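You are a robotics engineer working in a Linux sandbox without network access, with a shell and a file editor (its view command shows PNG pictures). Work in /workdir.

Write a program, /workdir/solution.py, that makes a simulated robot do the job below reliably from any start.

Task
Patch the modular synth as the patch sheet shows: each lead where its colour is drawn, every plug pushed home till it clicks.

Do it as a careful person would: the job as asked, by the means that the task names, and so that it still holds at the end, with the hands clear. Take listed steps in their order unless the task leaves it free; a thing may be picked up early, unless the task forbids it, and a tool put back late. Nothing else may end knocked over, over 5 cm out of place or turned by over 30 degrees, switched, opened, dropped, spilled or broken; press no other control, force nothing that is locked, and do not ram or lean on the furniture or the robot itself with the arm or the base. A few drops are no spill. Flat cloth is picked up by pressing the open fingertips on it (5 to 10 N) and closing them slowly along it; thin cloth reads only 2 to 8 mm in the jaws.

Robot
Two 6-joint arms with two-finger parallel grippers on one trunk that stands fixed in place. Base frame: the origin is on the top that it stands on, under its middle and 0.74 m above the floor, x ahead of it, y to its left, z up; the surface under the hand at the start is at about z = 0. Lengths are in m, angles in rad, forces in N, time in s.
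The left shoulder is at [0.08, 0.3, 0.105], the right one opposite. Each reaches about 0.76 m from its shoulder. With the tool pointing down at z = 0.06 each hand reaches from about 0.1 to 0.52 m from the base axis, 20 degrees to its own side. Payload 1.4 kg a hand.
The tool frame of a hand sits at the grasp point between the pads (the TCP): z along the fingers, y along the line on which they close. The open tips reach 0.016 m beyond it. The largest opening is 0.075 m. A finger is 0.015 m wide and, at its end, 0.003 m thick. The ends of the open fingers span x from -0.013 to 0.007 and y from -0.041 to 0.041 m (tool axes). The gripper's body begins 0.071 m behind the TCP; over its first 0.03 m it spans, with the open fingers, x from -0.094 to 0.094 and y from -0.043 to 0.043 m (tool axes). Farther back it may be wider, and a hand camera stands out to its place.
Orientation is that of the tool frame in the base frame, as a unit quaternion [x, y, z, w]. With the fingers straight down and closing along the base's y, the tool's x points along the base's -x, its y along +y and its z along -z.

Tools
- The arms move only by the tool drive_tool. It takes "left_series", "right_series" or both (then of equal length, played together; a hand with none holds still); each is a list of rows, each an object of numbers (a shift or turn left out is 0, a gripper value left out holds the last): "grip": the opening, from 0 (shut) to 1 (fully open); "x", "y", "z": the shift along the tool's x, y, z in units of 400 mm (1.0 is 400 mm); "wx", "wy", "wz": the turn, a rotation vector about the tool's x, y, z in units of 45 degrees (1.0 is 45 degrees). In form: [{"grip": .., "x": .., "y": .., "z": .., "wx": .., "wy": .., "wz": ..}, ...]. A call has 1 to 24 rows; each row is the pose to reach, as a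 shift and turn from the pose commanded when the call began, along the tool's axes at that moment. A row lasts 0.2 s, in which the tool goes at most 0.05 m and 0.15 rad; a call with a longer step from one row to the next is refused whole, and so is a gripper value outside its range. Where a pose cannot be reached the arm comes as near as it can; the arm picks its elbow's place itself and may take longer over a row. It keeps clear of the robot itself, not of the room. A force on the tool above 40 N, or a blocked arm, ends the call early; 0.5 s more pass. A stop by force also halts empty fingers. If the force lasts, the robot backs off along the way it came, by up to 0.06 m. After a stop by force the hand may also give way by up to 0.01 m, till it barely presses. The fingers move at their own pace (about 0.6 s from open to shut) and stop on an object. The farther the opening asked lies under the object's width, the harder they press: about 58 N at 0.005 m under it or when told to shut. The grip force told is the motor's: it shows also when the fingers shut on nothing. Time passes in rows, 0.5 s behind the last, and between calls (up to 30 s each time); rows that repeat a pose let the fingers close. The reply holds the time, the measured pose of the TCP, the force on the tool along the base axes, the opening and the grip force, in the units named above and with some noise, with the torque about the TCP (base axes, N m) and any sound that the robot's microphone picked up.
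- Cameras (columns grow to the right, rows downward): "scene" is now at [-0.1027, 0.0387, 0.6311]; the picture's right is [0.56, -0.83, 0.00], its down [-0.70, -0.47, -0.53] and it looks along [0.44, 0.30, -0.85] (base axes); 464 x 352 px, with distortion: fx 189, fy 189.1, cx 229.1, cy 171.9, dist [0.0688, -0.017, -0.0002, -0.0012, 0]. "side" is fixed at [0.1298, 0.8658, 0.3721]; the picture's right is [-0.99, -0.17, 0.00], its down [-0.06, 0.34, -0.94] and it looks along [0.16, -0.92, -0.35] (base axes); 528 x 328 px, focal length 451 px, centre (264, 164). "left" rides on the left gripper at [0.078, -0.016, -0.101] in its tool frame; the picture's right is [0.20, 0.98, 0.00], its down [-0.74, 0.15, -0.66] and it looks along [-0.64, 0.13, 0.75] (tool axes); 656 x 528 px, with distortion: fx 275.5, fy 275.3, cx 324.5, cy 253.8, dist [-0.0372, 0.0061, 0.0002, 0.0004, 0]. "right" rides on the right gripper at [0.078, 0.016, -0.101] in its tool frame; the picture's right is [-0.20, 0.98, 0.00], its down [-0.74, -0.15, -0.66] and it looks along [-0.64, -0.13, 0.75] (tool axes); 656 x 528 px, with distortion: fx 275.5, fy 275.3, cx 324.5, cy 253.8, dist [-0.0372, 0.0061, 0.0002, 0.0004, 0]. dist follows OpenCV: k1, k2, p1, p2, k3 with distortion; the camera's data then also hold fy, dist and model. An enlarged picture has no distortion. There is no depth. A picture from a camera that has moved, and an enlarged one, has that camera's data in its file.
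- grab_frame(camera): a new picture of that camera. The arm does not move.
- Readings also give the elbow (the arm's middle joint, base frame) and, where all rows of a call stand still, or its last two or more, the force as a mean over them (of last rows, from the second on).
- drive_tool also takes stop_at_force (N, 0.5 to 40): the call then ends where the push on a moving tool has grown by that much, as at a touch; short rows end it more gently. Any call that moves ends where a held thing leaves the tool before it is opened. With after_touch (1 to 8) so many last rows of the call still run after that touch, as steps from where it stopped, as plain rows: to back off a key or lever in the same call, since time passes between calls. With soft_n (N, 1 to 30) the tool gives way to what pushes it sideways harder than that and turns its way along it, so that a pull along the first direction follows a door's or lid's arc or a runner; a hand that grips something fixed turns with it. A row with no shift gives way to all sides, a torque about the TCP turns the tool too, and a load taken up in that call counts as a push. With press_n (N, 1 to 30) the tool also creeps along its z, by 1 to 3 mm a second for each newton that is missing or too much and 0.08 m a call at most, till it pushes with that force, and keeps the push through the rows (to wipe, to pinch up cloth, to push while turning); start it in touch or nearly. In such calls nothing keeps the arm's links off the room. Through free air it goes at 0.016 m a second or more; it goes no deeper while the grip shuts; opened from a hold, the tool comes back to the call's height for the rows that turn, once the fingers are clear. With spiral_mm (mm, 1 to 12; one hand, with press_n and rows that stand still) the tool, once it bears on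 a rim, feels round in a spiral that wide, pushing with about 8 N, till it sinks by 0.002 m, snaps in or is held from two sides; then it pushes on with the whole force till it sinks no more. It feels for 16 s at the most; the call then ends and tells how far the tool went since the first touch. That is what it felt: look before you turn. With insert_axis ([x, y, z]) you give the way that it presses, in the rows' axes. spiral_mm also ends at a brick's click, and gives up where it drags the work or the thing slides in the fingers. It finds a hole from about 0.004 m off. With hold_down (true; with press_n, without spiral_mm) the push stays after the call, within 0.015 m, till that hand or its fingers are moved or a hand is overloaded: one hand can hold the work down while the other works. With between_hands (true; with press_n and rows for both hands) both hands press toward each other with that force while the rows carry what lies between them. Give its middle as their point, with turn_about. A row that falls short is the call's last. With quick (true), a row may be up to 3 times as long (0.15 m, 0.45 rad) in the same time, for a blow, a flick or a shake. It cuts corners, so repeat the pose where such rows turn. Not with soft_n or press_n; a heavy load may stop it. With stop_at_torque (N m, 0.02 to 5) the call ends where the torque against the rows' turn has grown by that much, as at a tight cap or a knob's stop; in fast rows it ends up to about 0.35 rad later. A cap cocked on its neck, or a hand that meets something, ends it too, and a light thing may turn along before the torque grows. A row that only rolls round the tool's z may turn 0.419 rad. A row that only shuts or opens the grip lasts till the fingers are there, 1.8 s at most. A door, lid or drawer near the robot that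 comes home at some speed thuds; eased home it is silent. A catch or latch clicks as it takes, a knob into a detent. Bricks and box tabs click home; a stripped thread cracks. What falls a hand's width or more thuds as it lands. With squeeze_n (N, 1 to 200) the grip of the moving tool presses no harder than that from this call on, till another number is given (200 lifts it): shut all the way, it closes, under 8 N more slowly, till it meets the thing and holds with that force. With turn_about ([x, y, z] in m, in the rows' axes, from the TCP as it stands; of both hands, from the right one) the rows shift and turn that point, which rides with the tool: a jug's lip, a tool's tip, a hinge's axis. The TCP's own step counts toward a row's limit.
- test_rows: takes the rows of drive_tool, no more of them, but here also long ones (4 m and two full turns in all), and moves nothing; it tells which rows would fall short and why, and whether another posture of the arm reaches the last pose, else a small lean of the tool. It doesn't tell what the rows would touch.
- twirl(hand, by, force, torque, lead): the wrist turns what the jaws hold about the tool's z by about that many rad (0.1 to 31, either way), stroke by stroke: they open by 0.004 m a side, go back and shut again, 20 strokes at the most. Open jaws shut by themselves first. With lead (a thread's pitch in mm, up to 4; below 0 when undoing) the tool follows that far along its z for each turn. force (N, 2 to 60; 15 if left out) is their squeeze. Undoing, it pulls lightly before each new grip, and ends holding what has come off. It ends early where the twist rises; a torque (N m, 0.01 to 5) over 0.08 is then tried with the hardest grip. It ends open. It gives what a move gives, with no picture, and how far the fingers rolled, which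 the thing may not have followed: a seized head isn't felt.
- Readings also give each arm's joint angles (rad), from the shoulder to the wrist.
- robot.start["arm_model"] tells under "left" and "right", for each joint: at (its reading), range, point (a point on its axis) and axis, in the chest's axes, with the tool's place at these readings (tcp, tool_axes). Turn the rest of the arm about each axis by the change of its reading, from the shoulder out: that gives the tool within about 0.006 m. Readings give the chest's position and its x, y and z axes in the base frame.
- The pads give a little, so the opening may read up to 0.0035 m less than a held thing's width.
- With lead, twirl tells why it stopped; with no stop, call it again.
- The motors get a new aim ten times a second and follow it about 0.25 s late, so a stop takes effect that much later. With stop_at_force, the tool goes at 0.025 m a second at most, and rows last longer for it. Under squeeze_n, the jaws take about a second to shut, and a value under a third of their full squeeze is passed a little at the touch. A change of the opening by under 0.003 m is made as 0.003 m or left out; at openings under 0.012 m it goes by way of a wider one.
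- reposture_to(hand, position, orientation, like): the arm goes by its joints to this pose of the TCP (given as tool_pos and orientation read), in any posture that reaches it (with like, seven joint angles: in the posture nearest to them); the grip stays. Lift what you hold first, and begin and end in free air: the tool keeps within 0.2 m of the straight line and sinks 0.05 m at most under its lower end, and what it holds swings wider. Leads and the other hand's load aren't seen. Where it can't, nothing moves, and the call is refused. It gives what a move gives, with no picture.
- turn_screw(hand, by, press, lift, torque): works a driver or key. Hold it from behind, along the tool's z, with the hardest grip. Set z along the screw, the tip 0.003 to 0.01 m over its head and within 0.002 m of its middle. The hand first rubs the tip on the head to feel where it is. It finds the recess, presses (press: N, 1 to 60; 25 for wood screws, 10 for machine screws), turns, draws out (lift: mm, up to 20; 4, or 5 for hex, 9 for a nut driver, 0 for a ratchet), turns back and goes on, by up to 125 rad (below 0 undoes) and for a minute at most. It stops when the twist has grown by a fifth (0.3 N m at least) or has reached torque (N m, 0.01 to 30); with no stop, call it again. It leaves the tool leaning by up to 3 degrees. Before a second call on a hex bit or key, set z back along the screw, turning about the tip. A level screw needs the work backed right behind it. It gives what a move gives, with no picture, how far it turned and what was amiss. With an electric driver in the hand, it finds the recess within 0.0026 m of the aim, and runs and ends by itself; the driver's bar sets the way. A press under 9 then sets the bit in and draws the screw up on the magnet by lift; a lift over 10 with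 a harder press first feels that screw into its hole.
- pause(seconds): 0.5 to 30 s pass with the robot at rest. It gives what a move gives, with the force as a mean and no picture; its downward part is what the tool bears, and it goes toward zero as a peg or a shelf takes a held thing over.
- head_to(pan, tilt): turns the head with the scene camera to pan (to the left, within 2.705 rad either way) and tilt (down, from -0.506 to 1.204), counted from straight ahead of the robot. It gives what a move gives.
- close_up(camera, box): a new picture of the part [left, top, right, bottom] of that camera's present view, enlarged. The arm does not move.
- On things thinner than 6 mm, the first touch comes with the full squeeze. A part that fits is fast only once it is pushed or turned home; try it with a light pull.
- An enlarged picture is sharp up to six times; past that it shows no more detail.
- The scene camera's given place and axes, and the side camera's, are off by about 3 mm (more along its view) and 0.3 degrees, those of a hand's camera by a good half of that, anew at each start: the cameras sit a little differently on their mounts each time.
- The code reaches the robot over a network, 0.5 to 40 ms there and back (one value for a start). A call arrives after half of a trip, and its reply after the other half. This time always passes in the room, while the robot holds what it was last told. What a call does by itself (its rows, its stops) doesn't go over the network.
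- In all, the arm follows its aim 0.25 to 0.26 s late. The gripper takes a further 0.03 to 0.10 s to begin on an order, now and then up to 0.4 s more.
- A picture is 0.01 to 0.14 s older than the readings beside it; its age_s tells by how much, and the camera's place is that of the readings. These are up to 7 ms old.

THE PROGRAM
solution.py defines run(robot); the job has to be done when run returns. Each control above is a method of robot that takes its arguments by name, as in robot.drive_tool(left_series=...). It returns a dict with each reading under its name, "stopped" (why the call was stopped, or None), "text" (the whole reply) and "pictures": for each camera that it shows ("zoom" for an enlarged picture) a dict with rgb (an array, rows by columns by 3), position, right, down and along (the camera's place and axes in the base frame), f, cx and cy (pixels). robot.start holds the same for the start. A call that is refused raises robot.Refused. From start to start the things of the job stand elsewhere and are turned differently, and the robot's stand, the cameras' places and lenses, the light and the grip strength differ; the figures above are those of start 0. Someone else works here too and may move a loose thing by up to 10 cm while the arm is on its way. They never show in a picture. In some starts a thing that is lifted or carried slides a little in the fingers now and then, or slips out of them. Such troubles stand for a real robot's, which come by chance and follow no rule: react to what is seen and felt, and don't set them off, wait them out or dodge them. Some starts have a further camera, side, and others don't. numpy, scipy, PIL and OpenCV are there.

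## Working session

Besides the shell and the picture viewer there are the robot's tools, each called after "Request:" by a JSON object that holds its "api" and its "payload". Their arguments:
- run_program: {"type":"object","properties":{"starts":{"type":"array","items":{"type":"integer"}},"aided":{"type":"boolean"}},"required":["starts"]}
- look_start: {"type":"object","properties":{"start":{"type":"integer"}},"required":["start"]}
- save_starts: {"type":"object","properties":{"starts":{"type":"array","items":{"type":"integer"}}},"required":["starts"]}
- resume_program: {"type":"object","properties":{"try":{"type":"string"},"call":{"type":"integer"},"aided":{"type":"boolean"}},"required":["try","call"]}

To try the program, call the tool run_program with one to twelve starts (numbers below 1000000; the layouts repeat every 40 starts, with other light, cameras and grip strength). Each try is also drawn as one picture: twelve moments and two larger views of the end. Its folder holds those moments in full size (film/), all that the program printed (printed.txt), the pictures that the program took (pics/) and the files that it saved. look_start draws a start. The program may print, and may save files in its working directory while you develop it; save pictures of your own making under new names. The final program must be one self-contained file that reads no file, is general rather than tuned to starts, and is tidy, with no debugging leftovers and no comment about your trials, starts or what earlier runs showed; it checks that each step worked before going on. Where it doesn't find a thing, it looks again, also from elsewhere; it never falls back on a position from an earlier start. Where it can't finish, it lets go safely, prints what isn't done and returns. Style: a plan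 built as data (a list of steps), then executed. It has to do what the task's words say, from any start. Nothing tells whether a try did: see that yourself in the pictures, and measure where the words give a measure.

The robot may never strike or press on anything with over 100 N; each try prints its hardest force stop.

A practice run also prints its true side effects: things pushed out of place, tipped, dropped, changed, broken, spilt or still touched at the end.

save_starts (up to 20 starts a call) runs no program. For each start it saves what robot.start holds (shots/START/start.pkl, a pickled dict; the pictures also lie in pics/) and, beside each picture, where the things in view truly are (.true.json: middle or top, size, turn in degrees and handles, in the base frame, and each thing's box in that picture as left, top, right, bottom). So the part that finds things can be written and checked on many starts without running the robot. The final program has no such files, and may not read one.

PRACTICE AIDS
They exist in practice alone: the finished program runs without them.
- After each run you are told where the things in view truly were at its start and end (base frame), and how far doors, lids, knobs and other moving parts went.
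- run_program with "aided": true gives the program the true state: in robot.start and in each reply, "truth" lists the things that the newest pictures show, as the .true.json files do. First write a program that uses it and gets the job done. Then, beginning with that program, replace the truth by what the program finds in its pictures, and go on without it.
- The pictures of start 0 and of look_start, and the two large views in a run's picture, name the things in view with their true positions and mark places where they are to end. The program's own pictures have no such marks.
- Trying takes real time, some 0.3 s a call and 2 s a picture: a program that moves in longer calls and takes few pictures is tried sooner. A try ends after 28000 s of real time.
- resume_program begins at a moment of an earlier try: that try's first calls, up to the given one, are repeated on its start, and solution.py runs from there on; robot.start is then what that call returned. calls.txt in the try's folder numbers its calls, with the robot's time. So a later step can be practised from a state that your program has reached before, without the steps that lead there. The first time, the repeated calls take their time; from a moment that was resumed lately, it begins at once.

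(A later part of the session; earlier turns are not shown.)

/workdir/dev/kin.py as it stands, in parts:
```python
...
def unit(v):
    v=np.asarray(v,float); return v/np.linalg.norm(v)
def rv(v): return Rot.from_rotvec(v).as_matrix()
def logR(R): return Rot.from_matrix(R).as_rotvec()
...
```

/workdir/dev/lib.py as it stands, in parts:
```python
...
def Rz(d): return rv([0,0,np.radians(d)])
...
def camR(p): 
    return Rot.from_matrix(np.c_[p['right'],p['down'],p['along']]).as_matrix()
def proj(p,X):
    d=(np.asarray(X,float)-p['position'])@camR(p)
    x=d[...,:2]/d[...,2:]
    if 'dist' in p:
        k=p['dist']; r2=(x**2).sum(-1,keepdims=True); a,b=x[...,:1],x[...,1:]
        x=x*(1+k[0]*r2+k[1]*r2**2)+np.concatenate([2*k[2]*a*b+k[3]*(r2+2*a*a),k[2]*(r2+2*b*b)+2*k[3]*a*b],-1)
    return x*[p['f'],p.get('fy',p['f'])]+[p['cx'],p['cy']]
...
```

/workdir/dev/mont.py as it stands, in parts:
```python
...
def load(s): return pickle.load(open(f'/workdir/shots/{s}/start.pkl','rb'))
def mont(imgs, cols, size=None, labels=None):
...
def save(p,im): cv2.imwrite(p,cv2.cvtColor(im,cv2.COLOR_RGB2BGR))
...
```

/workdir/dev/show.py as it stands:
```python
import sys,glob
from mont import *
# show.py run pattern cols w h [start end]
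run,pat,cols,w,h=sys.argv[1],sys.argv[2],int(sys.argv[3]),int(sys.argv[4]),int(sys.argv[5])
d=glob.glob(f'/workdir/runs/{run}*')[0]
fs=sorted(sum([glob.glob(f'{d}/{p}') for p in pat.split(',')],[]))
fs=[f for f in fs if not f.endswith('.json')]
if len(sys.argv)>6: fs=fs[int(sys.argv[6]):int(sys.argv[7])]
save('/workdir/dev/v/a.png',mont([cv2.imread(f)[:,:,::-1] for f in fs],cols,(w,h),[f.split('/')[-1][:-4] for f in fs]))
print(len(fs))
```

```bash
cd /workdir/dev; cat ../runs/005_start0/printed.txt | cut -c1-200; python3 show.py 005 'pics/*left*,pics/*zoom*' 3 656 528 1 10
```

```text
1  t 1.4 [0.369  0.2897 0.1451] z [ 0.012 -0.014 -1.   ] F [2.49, 0.25, 1.17] w 0.075 0.0 q [0.023, 0.305, 0.0, 1.389, 1.435, 1.557, 0.023] 
2  t 3.2 [0.3195 0.2517 0.1238] z [ 0.539  0.009 -0.842] F [1.26, 0.53, 1.52] w 0.075 0.1 q [0.237, -0.382, 0.0, 2.192, 0.777, 1.707, 0.188] 
5  t 5.0 [0.323  0.1662 0.1146] z [ 0.566  0.016 -0.825] F [-1.25, 1.5, -0.82] w 0.075 0.0 q [0.586, -0.232, 0.0, 2.126, 0.738, 1.902, 0.494] 
8  t 6.7 [0.34   0.0635 0.127 ] z [ 0.603 -0.028 -0.797] F [-1.03, 2.16, -1.45] w 0.075 0.0 q [0.822, 0.031, 0.0, 1.85, 0.763, 2.007, 0.714] 
11  t 8.5 [0.3279 0.1593 0.1029] z [ 0.633  0.037 -0.774] F [0.77, -1.47, 0.87] w 0.0125 0.1 q [0.642, -0.241, 0.0, 2.21, 0.613, 1.991, 0.527] 
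14  t 9.8 [0.3646 0.1608 0.088 ] z [ 0.658 -0.01  -0.753] F [-0.43, -0.32, 1.27] w 0.0125 0.0 q [0.539, -0.161, 0.0, 2.229, 0.428, 1.906, 0.436] 
15  t 10.9 [0.3656 0.16   0.0805] z [ 0.648 -0.005 -0.762] F [-0.14, -0.14, 0.98] w 0.0125 0.1 q [0.541, -0.136, 0.0, 2.232, 0.414, 1.906, 0.428] 
17  t 11.8 [0.3655 0.1605 0.0791] z [ 0.645 -0.003 -0.765] F [0.4, 0.3, 1.0] w 0.0125 0.1 q [0.539, -0.133, 0.0, 2.232, 0.414, 1.906, 0.428] 
   moved [ 0.5    -1.0607  0.9192]
19  t 12.7 [0.3655 0.1607 0.079 ] z [ 0.645 -0.003 -0.765] F [0.0, -0.9, 1.8] w 0.0125 0.1 q [0.539, -0.133, 0.0, 2.232, 0.414, 1.906, 0.426] 
   moved [ 0.2    -0.0707  0.0707]
21  t 13.7 [0.3658 0.1616 0.0789] z [ 0.643 -0.003 -0.766] F [0.7, 0.1, 0.6] w 0.0125 0.0 q [0.536, -0.131, 0.0, 2.234, 0.414, 1.902, 0.422] 
   moved [0.9    0.1414 0.2828]
23  t 14.6 [0.3657 0.1617 0.0787] z [ 0.643 -0.003 -0.766] F [0.1, -1.6, 0.5] w 0.0125 0.1 q [0.536, -0.131, 0.0, 2.234, 0.412, 1.902, 0.422] 
   moved [ 0.1    -0.2121  0.0707]
25  t 15.5 [0.3658 0.1617 0.0787] z [ 0.643 -0.003 -0.766] F [-0.1, -1.0, 0.9] w 0.0125 0.1 q [0.536, -0.131, 0.0, 2.234, 0.412, 1.902, 0.422] 
   moved [0.     0.0707 0.0707]
27  t 16.4 [0.3657 0.1617 0.0786] z [ 0.643 -0.003 -0.766] F [0.2, 0.3, 1.0] w 0.0125 0.1 q [0.536, -0.131, 0.0, 2.234, 0.412, 1.904, 0.422] 
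   moved [ 0.     -0.1414  0.    ]
29  t 17.3 [0.3656 0.1616 0.0785] z [ 0.643 -0.003 -0.766] F [-1.2, 0.3, 0.1] w 0.0125 0.1 q [0.536, -0.131, 0.0, 2.234, 0.412, 1.904, 0.422] 
   moved [-0.1    -0.1414 -0.    ]
31  t 18.2 [0.3653 0.1607 0.0777] z [ 0.641 -0.005 -0.767] F [-0.5, -0.3, -0.4] w 0.0125 0.1 q [0.539, -0.129, 0.0, 2.234, 0.412, 1.904, 0.424] 
   moved [-0.9    -0.7778  0.3536]
33  t 19.1 [0.3651 0.1602 0.0777] z [ 0.641 -0.005 -0.767] F [-1.3, -0.1, -0.1] w 0.0125 0.1 q [0.541, -0.129, 0.0, 2.234, 0.412, 1.904, 0.424] 
   moved [-0.5    -0.1414 -0.1414]
35  t 20.1 [0.3651 0.1602 0.0776] z [ 0.641 -0.005 -0.767] F [-1.0, 0.5, 0.6] w 0.0125 0.1 q [0.541, -0.129, 0.0, 2.234, 0.412, 1.904, 0.424] 
   moved [ 0.     -0.0707  0.0707]
37  t 21.0 [0.365  0.1602 0.0776] z [ 0.641 -0.005 -0.767] F [-0.5, 0.0, 1.2] w 0.0125 0.0 q [0.541, -0.129, 0.0, 2.234, 0.412, 1.904, 0.424] 
   moved [ 0.     -0.0707 -0.0707]
39  t 21.9 [0.3652 0.1606 0.0775] z [ 0.641 -0.005 -0.767] F [-1.0, 0.5, 0.5] w 0.0125 0.2 q [0.539, -0.129, 0.0, 2.236, 0.412, 1.904, 0.424] 
   moved [0.4    0.0707 0.2121]
41  t 22.8 [0.3653 0.1609 0.0775] z [ 0.641 -0.003 -0.767] F [-0.5, 1.0, 0.2] w 0.0125 0.0 q [0.539, -0.129, 0.0, 2.236, 0.412, 1.904, 0.424] 
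   moved [0.3    0.0707 0.0707]
43  t 23.8 [0.3653 0.1608 0.0775] z [ 0.641 -0.003 -0.767] F [-1.0, -0.1, 0.7] w 0.0125 0.1 q [0.539, -0.129, 0.0, 2.236, 0.412, 1.904, 0.424] 
   moved [-0.1  0.   0. ]
45  t 24.7 [0.3653 0.1614 0.0772] z [ 0.641 -0.    -0.767] F [-0.9, 0.2, -0.3] w 0.0125 0.0 q [0.538, -0.127, 0.0, 2.234, 0.412, 1.904, 0.422] 
   moved [ 0.6    -0.2121  0.2121]
47  t 25.6 [0.3654 0.1616 0.0765] z [ 0.638  0.001 -0.77 ] F [-0.3, 0.8, -1.0] w 0.0125 0.1 q [0.536, -0.126, 0.0, 2.234, 0.412, 1.902, 0.422] 
   moved [ 0.2    -0.4243  0.5657]
49  t 26.5 [0.3654 0.1617 0.0765] z [ 0.638  0.001 -0.77 ] F [-0.7, 1.0, 0.4] w 0.0125 0.0 q [0.536, -0.126, 0.0, 2.234, 0.412, 1.902, 0.422] 
   moved [0.1 0.  0. ]
51  t 27.4 [0.3655 0.1617 0.0765] z [ 0.638  0.001 -0.77 ] F [-2.0, 1.9, -0.1] w 0.0125 0.0 q [0.536, -0.124, 0.0, 2.234, 0.412, 1.902, 0.422] 
   moved [0.     0.0707 0.0707]
53  t 28.3 [0.3654 0.1614 0.0765] z [ 0.638 -0.    -0.77 ] F [-0.4, 0.3, 0.4] w 0.0125 0.0 q [0.538, -0.124, 0.0, 2.234, 0.412, 1.902, 0.422] 
   moved [-0.3    -0.0707 -0.0707]
55  t 29.2 [0.3654 0.1614 0.0764] z [ 0.638 -0.    -0.77 ] F [-0.1, 1.0, 0.2] w 0.0125 0.1 q [0.538, -0.124, 0.0, 2.234, 0.412, 1.902, 0.422] 
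   moved [ 0.     -0.0707  0.0707]
57  t 30.2 [0.3653 0.1611 0.0762] z [ 0.639 -0.001 -0.769] F [0.2, -0.1, 0.3] w 0.0125 0.0 q [0.539, -0.124, 0.0, 2.236, 0.412, 1.904, 0.422] 
   moved [-0.3    -0.2121  0.0707]
59  t 31.1 [0.3652 0.161  0.076 ] z [ 0.639 -0.001 -0.769] F [-0.8, -0.3, 1.7] w 0.0125 0.1 q [0.539, -0.124, 0.0, 2.236, 0.41, 1.904, 0.424] 
   moved [-0.1    -0.2121  0.0707]
61  t 32.0 [0.365  0.1607 0.0759] z [ 0.639 -0.001 -0.769] F [0.4, 0.3, 0.7] w 0.0125 0.1 q [0.539, -0.124, 0.0, 2.236, 0.41, 1.904, 0.424] 
   moved [-0.3    -0.2121 -0.0707]
63  t 32.9 [0.3652 0.161  0.0759] z [ 0.639 -0.001 -0.769] F [-0.3, 0.0, -0.1] w 0.0125 0.0 q [0.539, -0.124, 0.0, 2.236, 0.41, 1.904, 0.424] 
   moved [0.3    0.1414 0.1414]
65  t 33.8 [0.3651 0.161  0.0758] z [ 0.639 -0.001 -0.769] F [-0.6, 0.5, 0.6] w 0.0125 0.2 q [0.539, -0.124, 0.0, 2.236, 0.41, 1.904, 0.424] 
   moved [ 0.     -0.1414 -0.    ]
67  t 34.7 [0.3655 0.1614 0.0758] z [ 0.639 -0.    -0.769] F [-0.5, -0.6, 0.4] w 0.0125 0.1 q [0.538, -0.124, 0.0, 2.236, 0.41, 1.902, 0.422] 
   moved [0.4    0.2828 0.2828]
69  t 35.7 [0.3655 0.1614 0.0757] z [ 0.639 -0.    -0.769] F [-0.9, 0.7, 0.5] w 0.0125 0.0 q [0.538, -0.124, 0.0, 2.236, 0.41, 1.902, 0.422] 
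   moved [ 0.     -0.0707  0.0707]
71  t 36.6 [0.3663 0.1608 0.0748] z [ 0.639 -0.    -0.769] F [-0.7, 0.8, 0.4] w 0.0125 0.0 q [0.538, -0.119, 0.0, 2.236, 0.405, 1.902, 0.422] 
   moved [-0.6    -0.0707  1.2021]
73  t 37.5 [0.3664 0.161  0.0748] z [ 0.639  0.001 -0.769] F [-0.1, -0.1, 0.9] w 0.0125 0.1 q [0.536, -0.119, 0.0, 2.236, 0.405, 1.902, 0.422] 
   moved [0.2    0.0707 0.0707]
75  t 38.4 [0.3662 0.1607 0.0748] z [ 0.639 -0.    -0.769] F [-0.1, -0.3, 0.0] w 0.0125 0.2 q [0.538, -0.119, 0.0, 2.236, 0.405, 1.902, 0.422] 
   moved [-0.3    -0.1414 -0.1414]
77  t 39.4 [0.3659 0.1603 0.0747] z [ 0.639 -0.001 -0.769] F [0.6, -0.6, 0.6] w 0.0125 0.1 q [0.539, -0.119, 0.0, 2.236, 0.405, 1.902, 0.422] 
   moved [-0.4    -0.2828 -0.1414]
79  t 40.3 [0.366  0.1604 0.0749] z [ 0.639 -0.001 -0.769] F [0.4, -1.3, 0.0] w 0.0125 0.0 q [0.539, -0.119, 0.0, 2.236, 0.405, 1.902, 0.422] 
   moved [ 0.1     0.2121 -0.0707]
81  t 41.2 [0.3659 0.1604 0.0749] z [ 0.639 -0.001 -0.769] F [0.1, 0.5, 0.7] w 0.0125 0.1 q [0.539, -0.119, 0.0, 2.238, 0.405, 1.902, 0.422] 
   moved [ 0.     -0.0707 -0.0707]
83  t 42.1 [0.3657 0.16   0.0749] z [ 0.639 -0.003 -0.769] F [0.4, 0.5, 0.3] w 0.0125 0.1 q [0.541, -0.12, 0.0, 2.238, 0.405, 1.902, 0.424] 
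   moved [-0.4    -0.1414 -0.1414]
85  t 43.0 [0.3657 0.1601 0.0749] z [ 0.639 -0.003 -0.769] F [0.2, 0.0, 1.7] w 0.0125 0.1 q [0.541, -0.119, 0.0, 2.238, 0.405, 1.902, 0.424] 
   moved [0.1 0.  0. ]
87  t 43.9 [0.3658 0.1602 0.0748] z [ 0.639 -0.001 -0.769] F [1.0, -1.2, 0.0] w 0.0125 0.0 q [0.539, -0.119, 0.0, 2.238, 0.405, 1.902, 0.424] 
   moved [0.1    0.     0.1414]
9
```

View /workdir/dev/v/a.png

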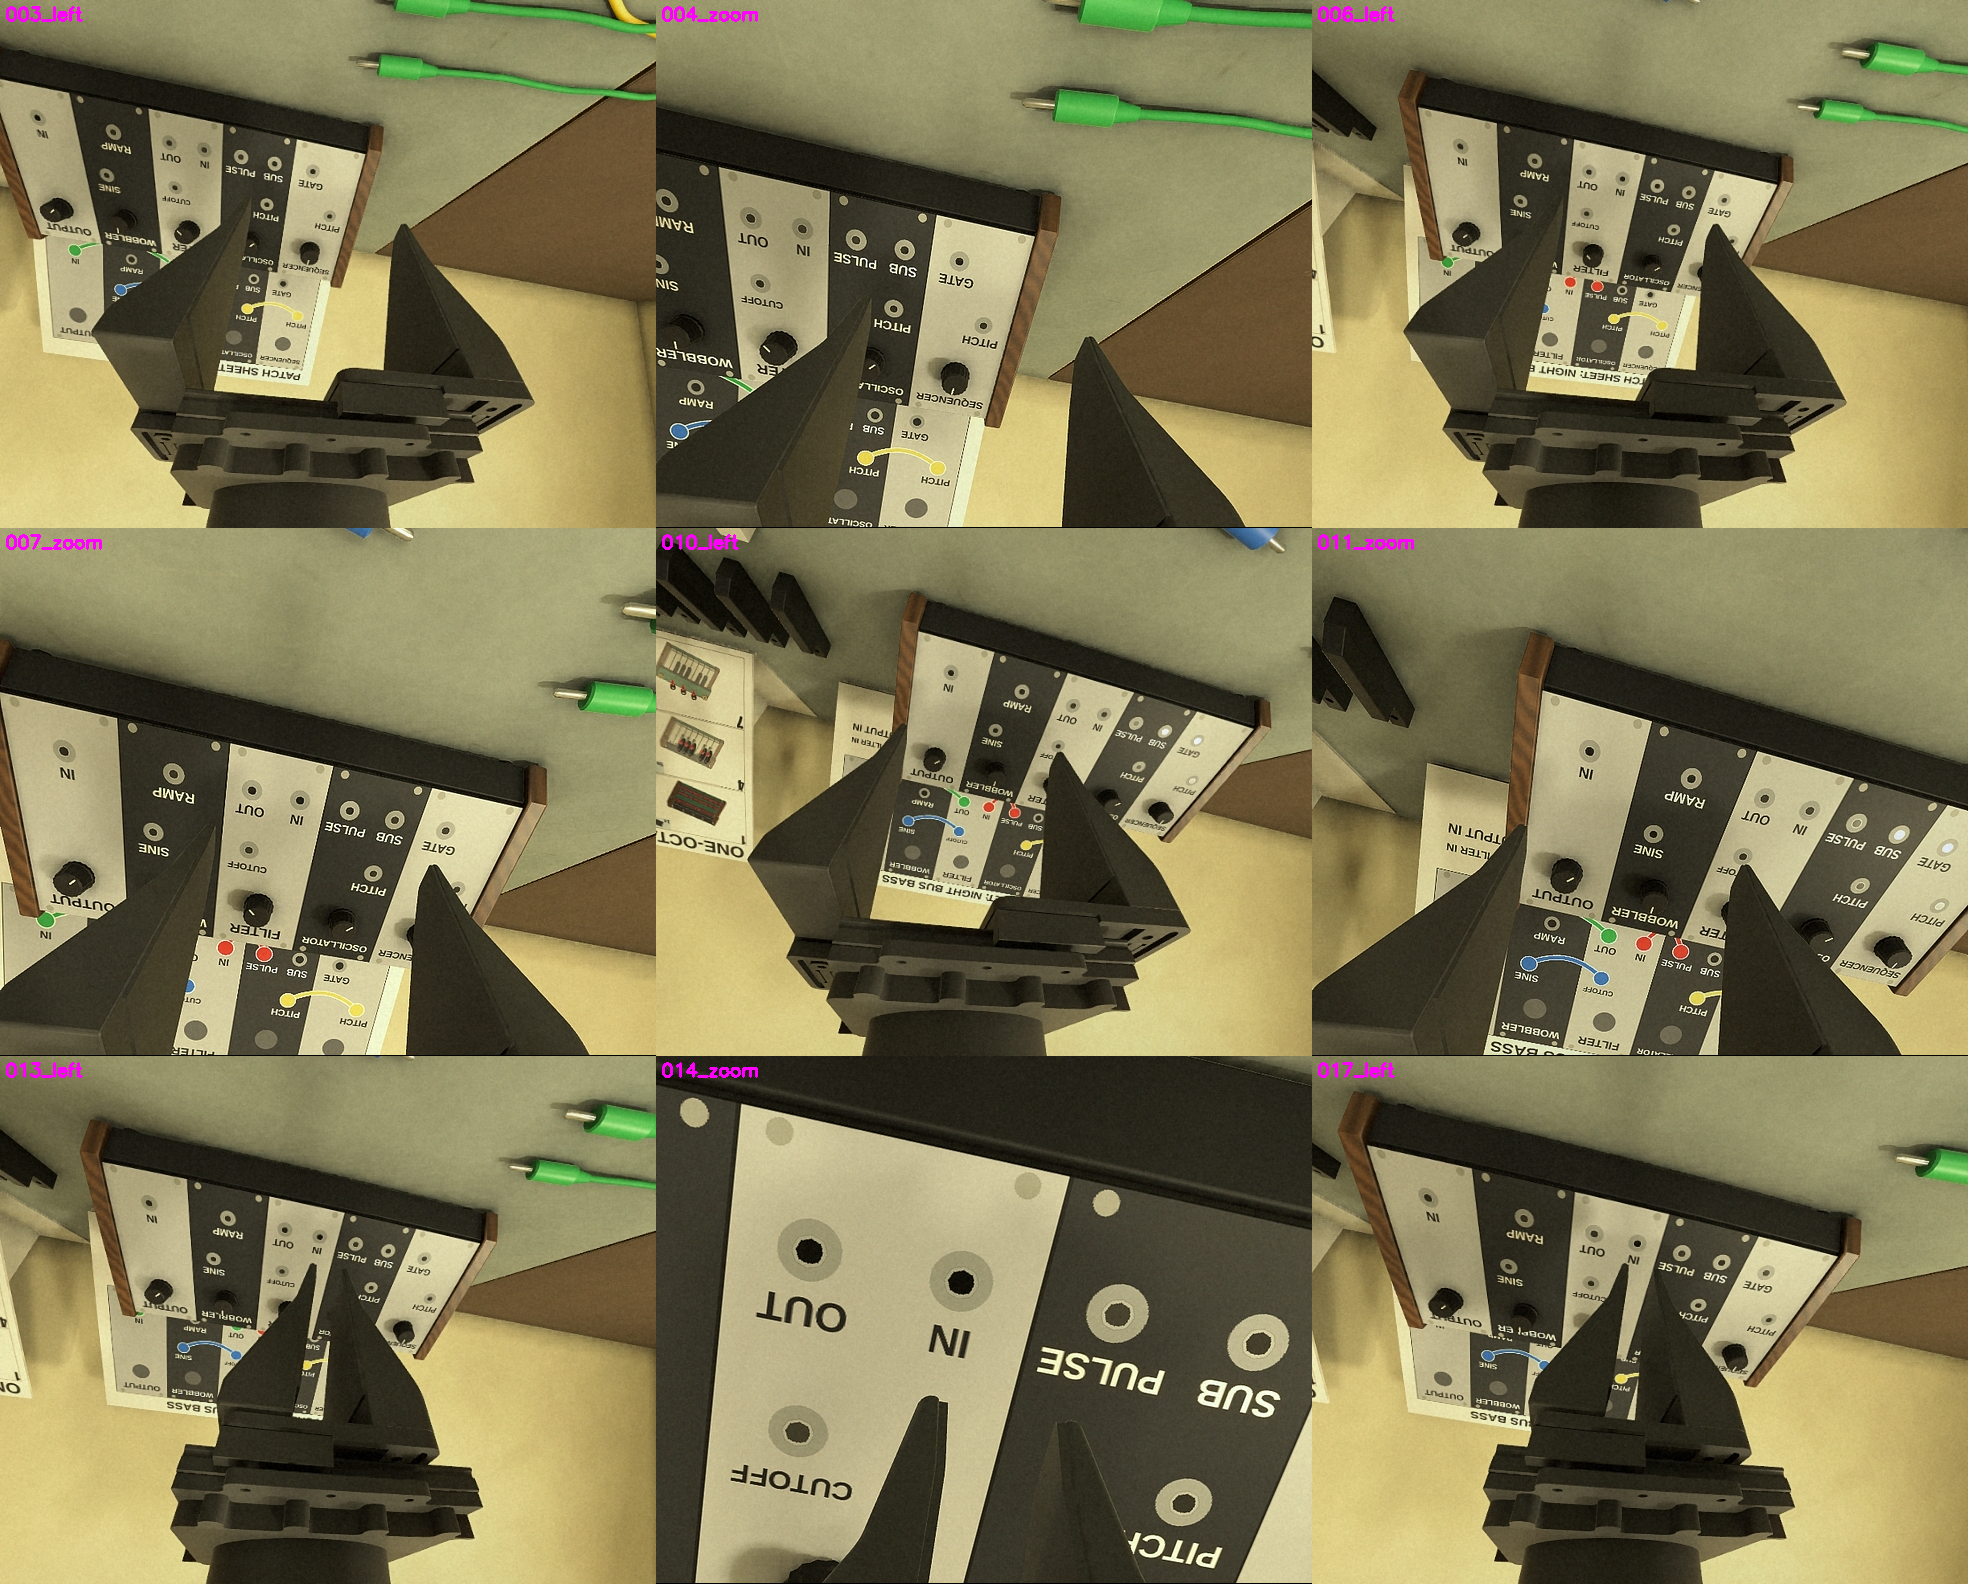

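```bash
cd /workdir/dev; cat > pics.py <<'EOF'
import json,glob,cv2,numpy as np,pickle
def rundir(r): return sorted(glob.glob(f'/workdir/runs/{int(r):03d}_*'))[0]
def pic(r,name):
    d=rundir(r); f=glob.glob(f'{d}/pics/{name}*.json'); f=[x for x in f if 'true' not in x][0]
    p=json.load(open(f)); p={k:(np.array(v) if isinstance(v,list) else v) for k,v in p.items()}
    p['rgb']=cv2.imread(f[:-5]+'.png')[:,:,::-1].copy(); return p
def log(r): return pickle.load(open(rundir(r)+'/log.pkl','rb'))
EOF
cat > c1.py <<'EOF'
from lib import *; from pics import *; from mont import *
yaw=0.9
O=np.array([0.4535,0.143,0.098]); U=Rz(yaw)@np.array([0,-1.,0]); V=Rz(yaw)@unit([1,0,1]); W=np.cross(U,V)
print(W)
s=6
uu,vv=np.meshgrid((np.arange(320*s)/s-160)/1000,(50-np.arange(170*s)/s)/1000)
X=O+uu[...,None]*U+vv[...,None]*V
p=pic(3,'006'); m=proj(p,X).astype(np.float32)
im=cv2.remap(p['rgb'],m[...,0],m[...,1],cv2.INTER_CUBIC)
for u in range(-160,160,10): cv2.line(im,((u+160)*s,0),((u+160)*s,12),(255,0,0),1); cv2.putText(im,str(u),((u+160)*s,25),0,0.4,(255,0,0))
for v in range(-120,50,10): cv2.line(im,(0,(50-v)*s),(12,(50-v)*s),(255,0,0),1); cv2.putText(im,str(v),(14,(50-v)*s),0,0.4,(255,0,0))
save('v/a.png',im)
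EOF
python3 c1.py
```

```text
[-0.707  -0.0111  0.7071]
```

View /workdir/dev/v/a.png

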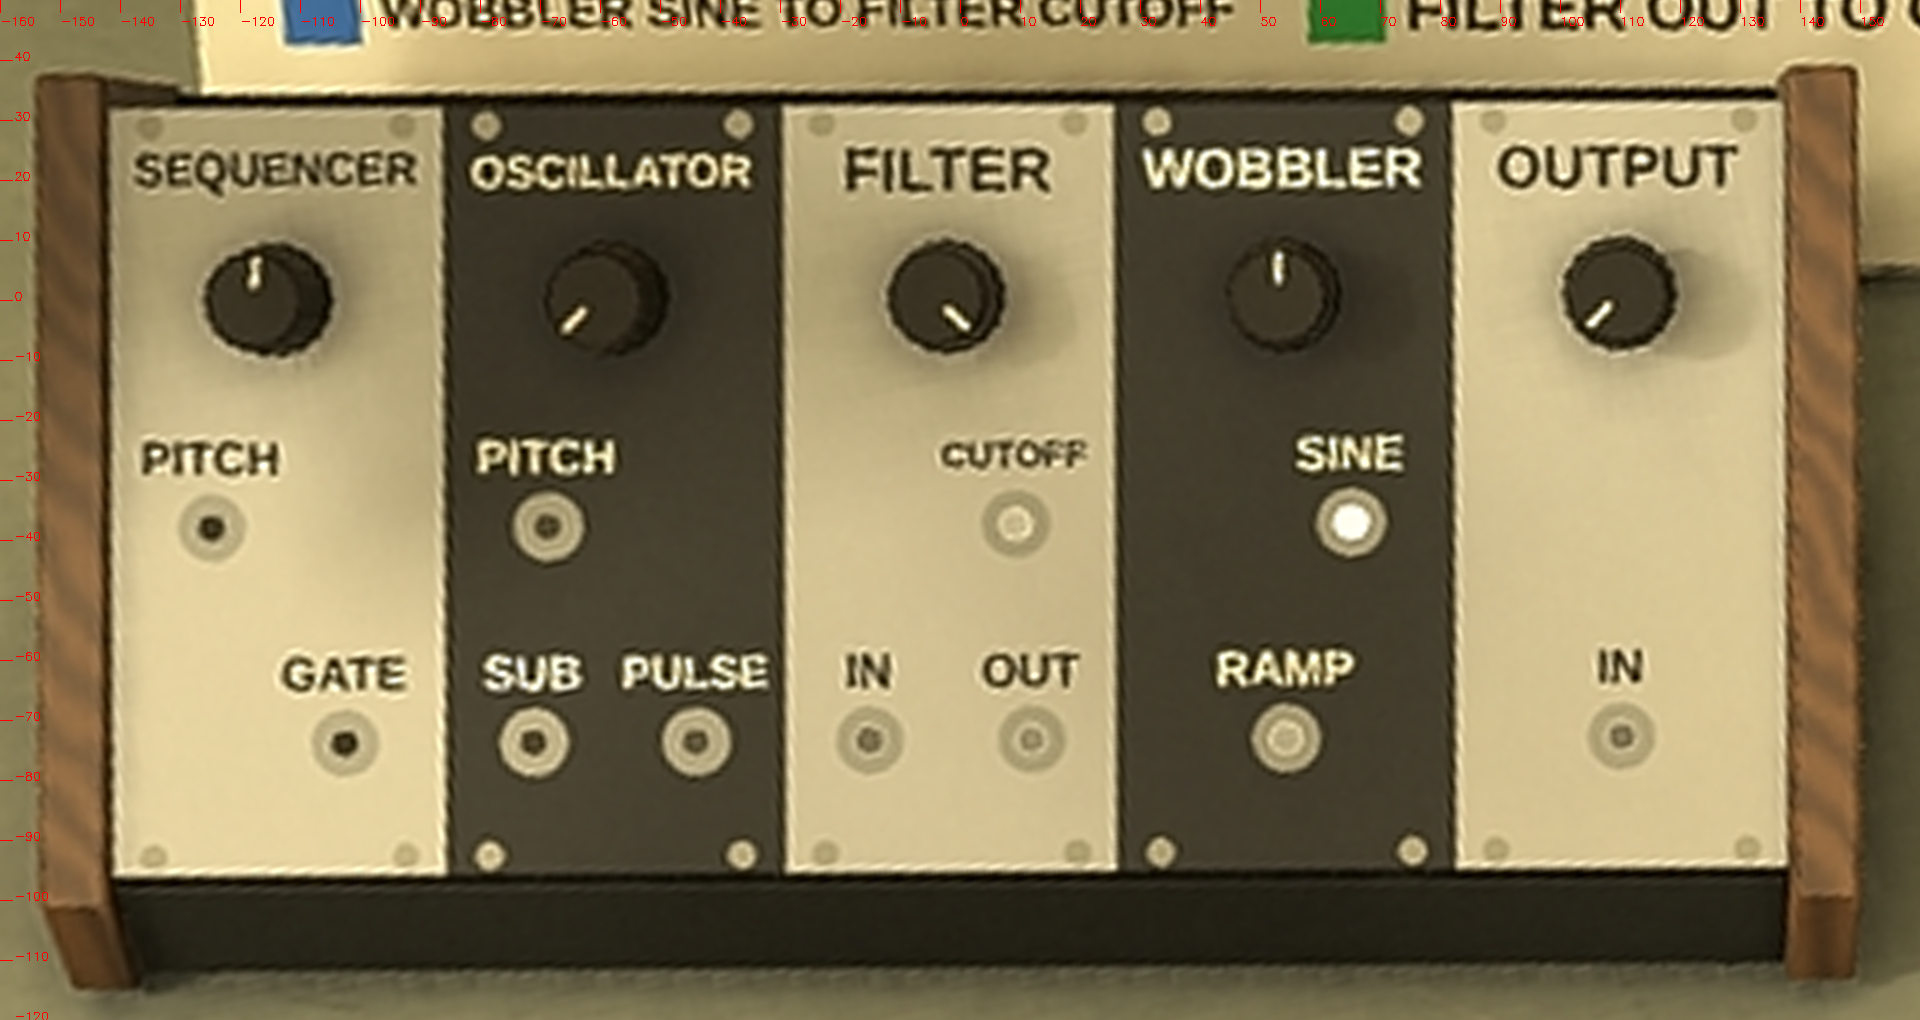

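```bash
cd /workdir/dev; cat > panel.py <<'EOF'
from lib import *
from scipy import ndimage as ndi
MM=1e-3
JACKS={'sequencer pitch':(-123,-6),'oscillator pitch':(-67,-6),'filter cutoff':(11,-6),'wobbler sine':(67,-6),
 'sequencer gate':(-101,-42),'oscillator sub':(-69.5,-42),'oscillator pulse':(-42.5,-42),'filter in':(-13.5,-42),
 'filter out':(13.5,-42),'wobbler ramp':(56,-42),'output in':(112,-42)}
SCREWS=[(m+du,v) for m in range(-112,113,56) for du in (-21,21) for v in (-61,61)]
def is_dark(u): return (abs(u)>28)&(abs(u)<84)
def panel_edges():
    E=[]
    for u in (-84,-28,28,84):
        for v in np.arange(-60,61,3.): E.append((u,v,1 if is_dark(u-1) else -1,0,1.0,-1))
    for u in np.arange(-136,137,3.):
        if not is_dark(u) and min(abs(abs(u)-28),abs(abs(u)-84))>2: E+= [(u,-64,0,1,0.5,-2),(u,64,0,-1,0.5,-3)]
    for k,(c,r,n) in enumerate([(c,5.7,16) for c in JACKS.values()]+[(c,2.3,8) for c in SCREWS]):
        s=-1 if is_dark(c[0]) else 1
        for a in np.arange(n)*2*np.pi/n: E.append((c[0]+r*np.cos(a),c[1]+r*np.sin(a),s*np.cos(a),s*np.sin(a),1.0,k))
    return np.array(E)
EDGES=panel_edges()
def T(R,p):
    M=np.eye(4); M[:3,:3]=R; M[:3,3]=p; return M
def app(M,X): return np.asarray(X,float)@M[:3,:3].T+M[:3,3]
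def step(x): return T(rv(x[3:]),x[:3])
def flat(uv): 
    uv=np.asarray(uv,float); return np.concatenate([uv*MM,np.zeros(uv.shape[:-1]+(1,))],-1)
def sample(img,uv,border=0):
    uv=uv.astype(np.float32)
    return cv2.remap(img,uv[...,0],uv[...,1],cv2.INTER_LINEAR,borderValue=border)
def template(s):
    u,v=np.meshgrid(np.arange(-146,146,s)+s/2,np.arange(70,-70,-s)-s/2)
    t=np.where(is_dark(u)|(abs(u)>140)|(abs(v)>64),0.15,1.0)
    for c in JACKS.values(): t[np.hypot(u-c[0],v-c[1])<5.7]=0.7
    for m in range(-112,113,56): t[np.hypot(u-m,v-32)<9]=0.1
    return t.astype(np.float32)
def coarse(p,M,reach=45,s=2.0,turns=(-6,-3,0,3,6),scales=(0.92,1,1.08)):
    g=cv2.GaussianBlur(np.log(p['rgb'].astype(np.float32).mean(2)+12),(0,0),0.8)
    t=template(s); best=(-9,)
    def grad(a): 
        a=cv2.GaussianBlur(a,(0,0),1.0); return cv2.Sobel(a,-1,1,0)/8,cv2.Sobel(a,-1,0,1)/8
    tx,ty=grad(t); n=int(reach/s)
    u,v=np.meshgrid(np.arange(-146-n*s,146+n*s,s)+s/2,np.arange(70+n*s,-70-n*s,-s)-s/2)
    for a in turns:
      for k in scales:
        Ma=M@T(Rz(a),0); uv=proj(p,app(Ma,flat(np.dstack([u,v])*k)))
        gx,gy=grad(sample(g,uv,np.nan)); m=np.hypot(gx,gy)+0.06
        c=sum(cv2.matchTemplate(np.nan_to_num(x/m),y,cv2.TM_CCORR) for x,y in ((gx,tx),(gy,ty)))/np.hypot(tx,ty).sum()
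        _,sc,_,(i,j)=cv2.minMaxLoc(c)
        if sc>best[0]:
            B=Ma@T(np.eye(3),flat([(i-n)*s*k,-(j-n)*s*k])); B[:3,3]=p['position']+(B[:3,3]-p['position'])/k
            best=(sc,B)
    return best[1],best[0]
def refine(p,M,spans=(7,5,3,2,1.2,1.0),dbg=False,E=None):
    E=EDGES if E is None else E
    rgb=p['rgb'].astype(np.float32); g=cv2.GaussianBlur(rgb.mean(2),(0,0),0.6)
    X=flat(E[:,:2]); N=flat(E[:,2:4])
    for span in spans:
        t=np.linspace(-span,span,41); dt=t[1]-t[0]
        uv=proj(p,app(M,X[:,None]+N[:,None]*t[None,:,None]))
        prof=sample(g,uv,np.nan); d=np.gradient(ndi.gaussian_filter1d(prof,0.3/dt,axis=1,mode='nearest'),axis=1)/dt
        ok=~np.isnan(d).any(1); d=np.nan_to_num(d); rel=d/(np.nan_to_num(prof).mean(1,keepdims=True)+20)
        i=np.clip((d*np.exp(-0.5*(t/span)**2)).argmax(1),1,39); r=np.arange(len(i))
        a,b,c=d[r,i-1],d[r,i],d[r,i+1]
        ok&=(b>=a)&(b>=c)&(rel[r,i]>0.04)
        off=t[i]+dt*np.clip(0.5*(a-c)/np.minimum(a-2*b+c,-1e-6),-1,1)
        hit=proj(p,app(M,X+N*off[:,None])); tan=proj(p,app(M,X+N*off[:,None]+np.cross(N,[0,0,1])*0.3))-hit
        nrm=np.c_[tan[:,1],-tan[:,0]]/np.linalg.norm(tan,axis=1,keepdims=True)
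        px=np.linalg.norm(uv[:,-1]-uv[:,0],axis=1)/(2*span)
        f=lambda M_:((proj(p,app(M_,X))-hit)*nrm).sum(1)/np.median(px[ok])
        for it in range(6):
            e=f(M); J=np.stack([(f(M@step(np.eye(6)[k]*1e-5))-e)/1e-5 for k in range(6)],1)
            w=ok*E[:,4]*np.minimum(rel[r,i]/0.15,1)/(1+(e/(span*0.25))**2)**2
            M=M@step(-np.linalg.solve(J.T@(J*w[:,None])+np.diag([1e3]*3+[10]*3),J.T@(w*e)))
    e=f(M); good=ok&(abs(e)<0.4)
    if dbg: return M,good,hit,off
    return M,good
def synth_guess(x,y,yaw): 
    U=Rz(yaw)@np.array([0,-1.,0]); V=Rz(yaw)@unit([1,0,1])
    return T(np.c_[U,V,np.cross(U,V)],[x,y,0.0754])
def camT(p): return T(camR(p),p['position'])
EOF
cat > c2.py <<'EOF'
from panel import *; from pics import *; from mont import *
import time
M0=synth_guess(0.431,0.143,0.9)
ims=[]; offs=[]
for r,nm in [(3,'006'),(5,'003'),(5,'004'),(5,'006'),(5,'007'),(5,'010'),(5,'011'),(5,'013'),(5,'014'),(5,'017'),(5,'000_left')]:
    p=pic(r,nm); t0=time.time()
    M,sc=coarse(p,M0); t1=time.time(); M,good,hit,off=refine(p,M,dbg=True)
    D=np.linalg.inv(M0)@M
    print(nm,round(sc,2),good.sum(),D[:3,3]*1000,np.degrees(logR(D[:3,:3])),round(t1-t0,2),round(time.time()-t1,2))
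    im=p['rgb'].copy()
    for h,g in zip(proj(p,app(M,flat(EDGES[:,:2]))),good):
        if np.abs(h).max()<2000: cv2.circle(im,(int(round(h[0])),int(round(h[1]))),1,(0,255,0) if g else (255,0,0),-1)
    ims.append(im); offs.append(np.where(good,off,np.nan))
save('v/a.png',mont(ims[:9],3,(656,528)))
offs=np.array(offs[1:]); o=np.nanmean(offs,0)
for k in sorted(set(EDGES[:,5])):
    m=(EDGES[:,5]==k)&~np.isnan(o)
    if k>=0 and m.sum()>5:
        A=np.c_[EDGES[m,2:4],np.ones(m.sum())]; print(k,EDGES[EDGES[:,5]==k,:2].mean(0).round(1),np.linalg.lstsq(A,o[m],rcond=None)[0].round(2))
    elif k<0: print(k,np.nanmean(o[m]))
EOF
python3 c2.py 2>&1 | grep -v Warn
```

```text
  offs=np.array(offs[1:]); o=np.nanmean(offs,0)
006 0.64 180 [-1.4825  0.5798 -0.5785] [0.1223 0.3157 0.2901] 0.07 0.06
003 0.42 140 [ -2.1136 -11.4782  -5.6822] [-1.7858  0.719  -1.8124] 0.08 0.09
004 0.34 210 [ -2.2105 -11.5894  -5.7404] [-1.8953  0.8343 -1.8082] 0.07 0.07
006 0.46 142 [-3.3823 -6.0118 -4.3593] [-1.3421  0.9733 -2.0213] 0.09 0.08
007 0.44 274 [-3.4962 -6.0202 -4.6488] [-1.3695  1.0843 -1.9973] 0.07 0.06
010 0.59 144 [-4.8997  0.2154 -2.0248] [-0.8111  1.1568 -2.1441] 0.08 0.09
011 0.52 264 [-5.1775  0.2171 -2.267 ] [-0.9203  1.2098 -2.1145] 0.07 0.07
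013 0.41 151 [-5.0817 -5.1142 -5.9645] [-1.409   1.3145 -1.8673] 0.08 0.09
014 0.13 165 [-5.6626 -4.5776 -6.8473] [-1.2798  2.0091 -1.6826] 0.06 0.07
017 0.43 187 [-3.3319 -5.0595 -6.0455] [-1.3216  1.3136 -1.8404] 0.08 0.09
000_left 0.35 156 [-1.3053 -9.5971  2.9727] [-2.4673  0.2372 -1.8286] 0.07 0.08
-3.0 0.058460241176723216
-2.0 -0.011191836563100757
-1.0 0.11091881452231245
0.0 [-123.   -6.] [ 0.04  0.03 -0.03]
1.0 [-67.  -6.] [ 0.05 -0.01  0.04]
2.0 [11. -6.] [ 0.07  0.01 -0.02]
3.0 [67. -6.] [-0.02  0.    0.01]
4.0 [-101.  -42.] [ 0.03 -0.   -0.04]
5.0 [-69.5 -42. ] [ 0.01 -0.02  0.05]
6.0 [-42.5 -42. ] [ 0.03 -0.01  0.05]
7.0 [-13.5 -42. ] [-0.01 -0.   -0.06]
8.0 [ 13.5 -42. ] [ 0.04 -0.   -0.04]
9.0 [ 56. -42.] [-0.01 -0.    0.05]
10.0 [112. -42.] [-0.06  0.   -0.07]
11.0 [-133.  -61.] [ 0.01  0.04 -0.02]
13.0 [-91. -61.] [ 0.05  0.02 -0.07]
14.0 [-91.  61.] [ 0.09  0.   -0.06]
15.0 [-77. -61.] [0.01 0.02 0.02]
17.0 [-35. -61.] [0.03 0.01 0.02]
18.0 [-35.  61.] [0.05 0.02 0.05]
19.0 [-21. -61.] [-0.05  0.07 -0.06]
20.0 [-21.  61.] [-0.06  0.06  0.  ]
21.0 [ 21. -61.] [ 0.    0.07 -0.06]
23.0 [ 35. -61.] [-0.06 -0.02  0.01]
24.0 [35. 61.] [-0.03 -0.06  0.07]
25.0 [ 77. -61.] [-0.07  0.03  0.04]
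26.0 [77. 61.] [ 0.05  0.08 -0.  ]
27.0 [ 91. -61.] [-0.09  0.11 -0.1 ]
28.0 [91. 61.] [ 0.07 -0.13 -0.15]
29.0 [133. -61.] [-0.07  0.05 -0.06]
30.0 [133.  61.] [-0.   -0.01 -0.06]
```

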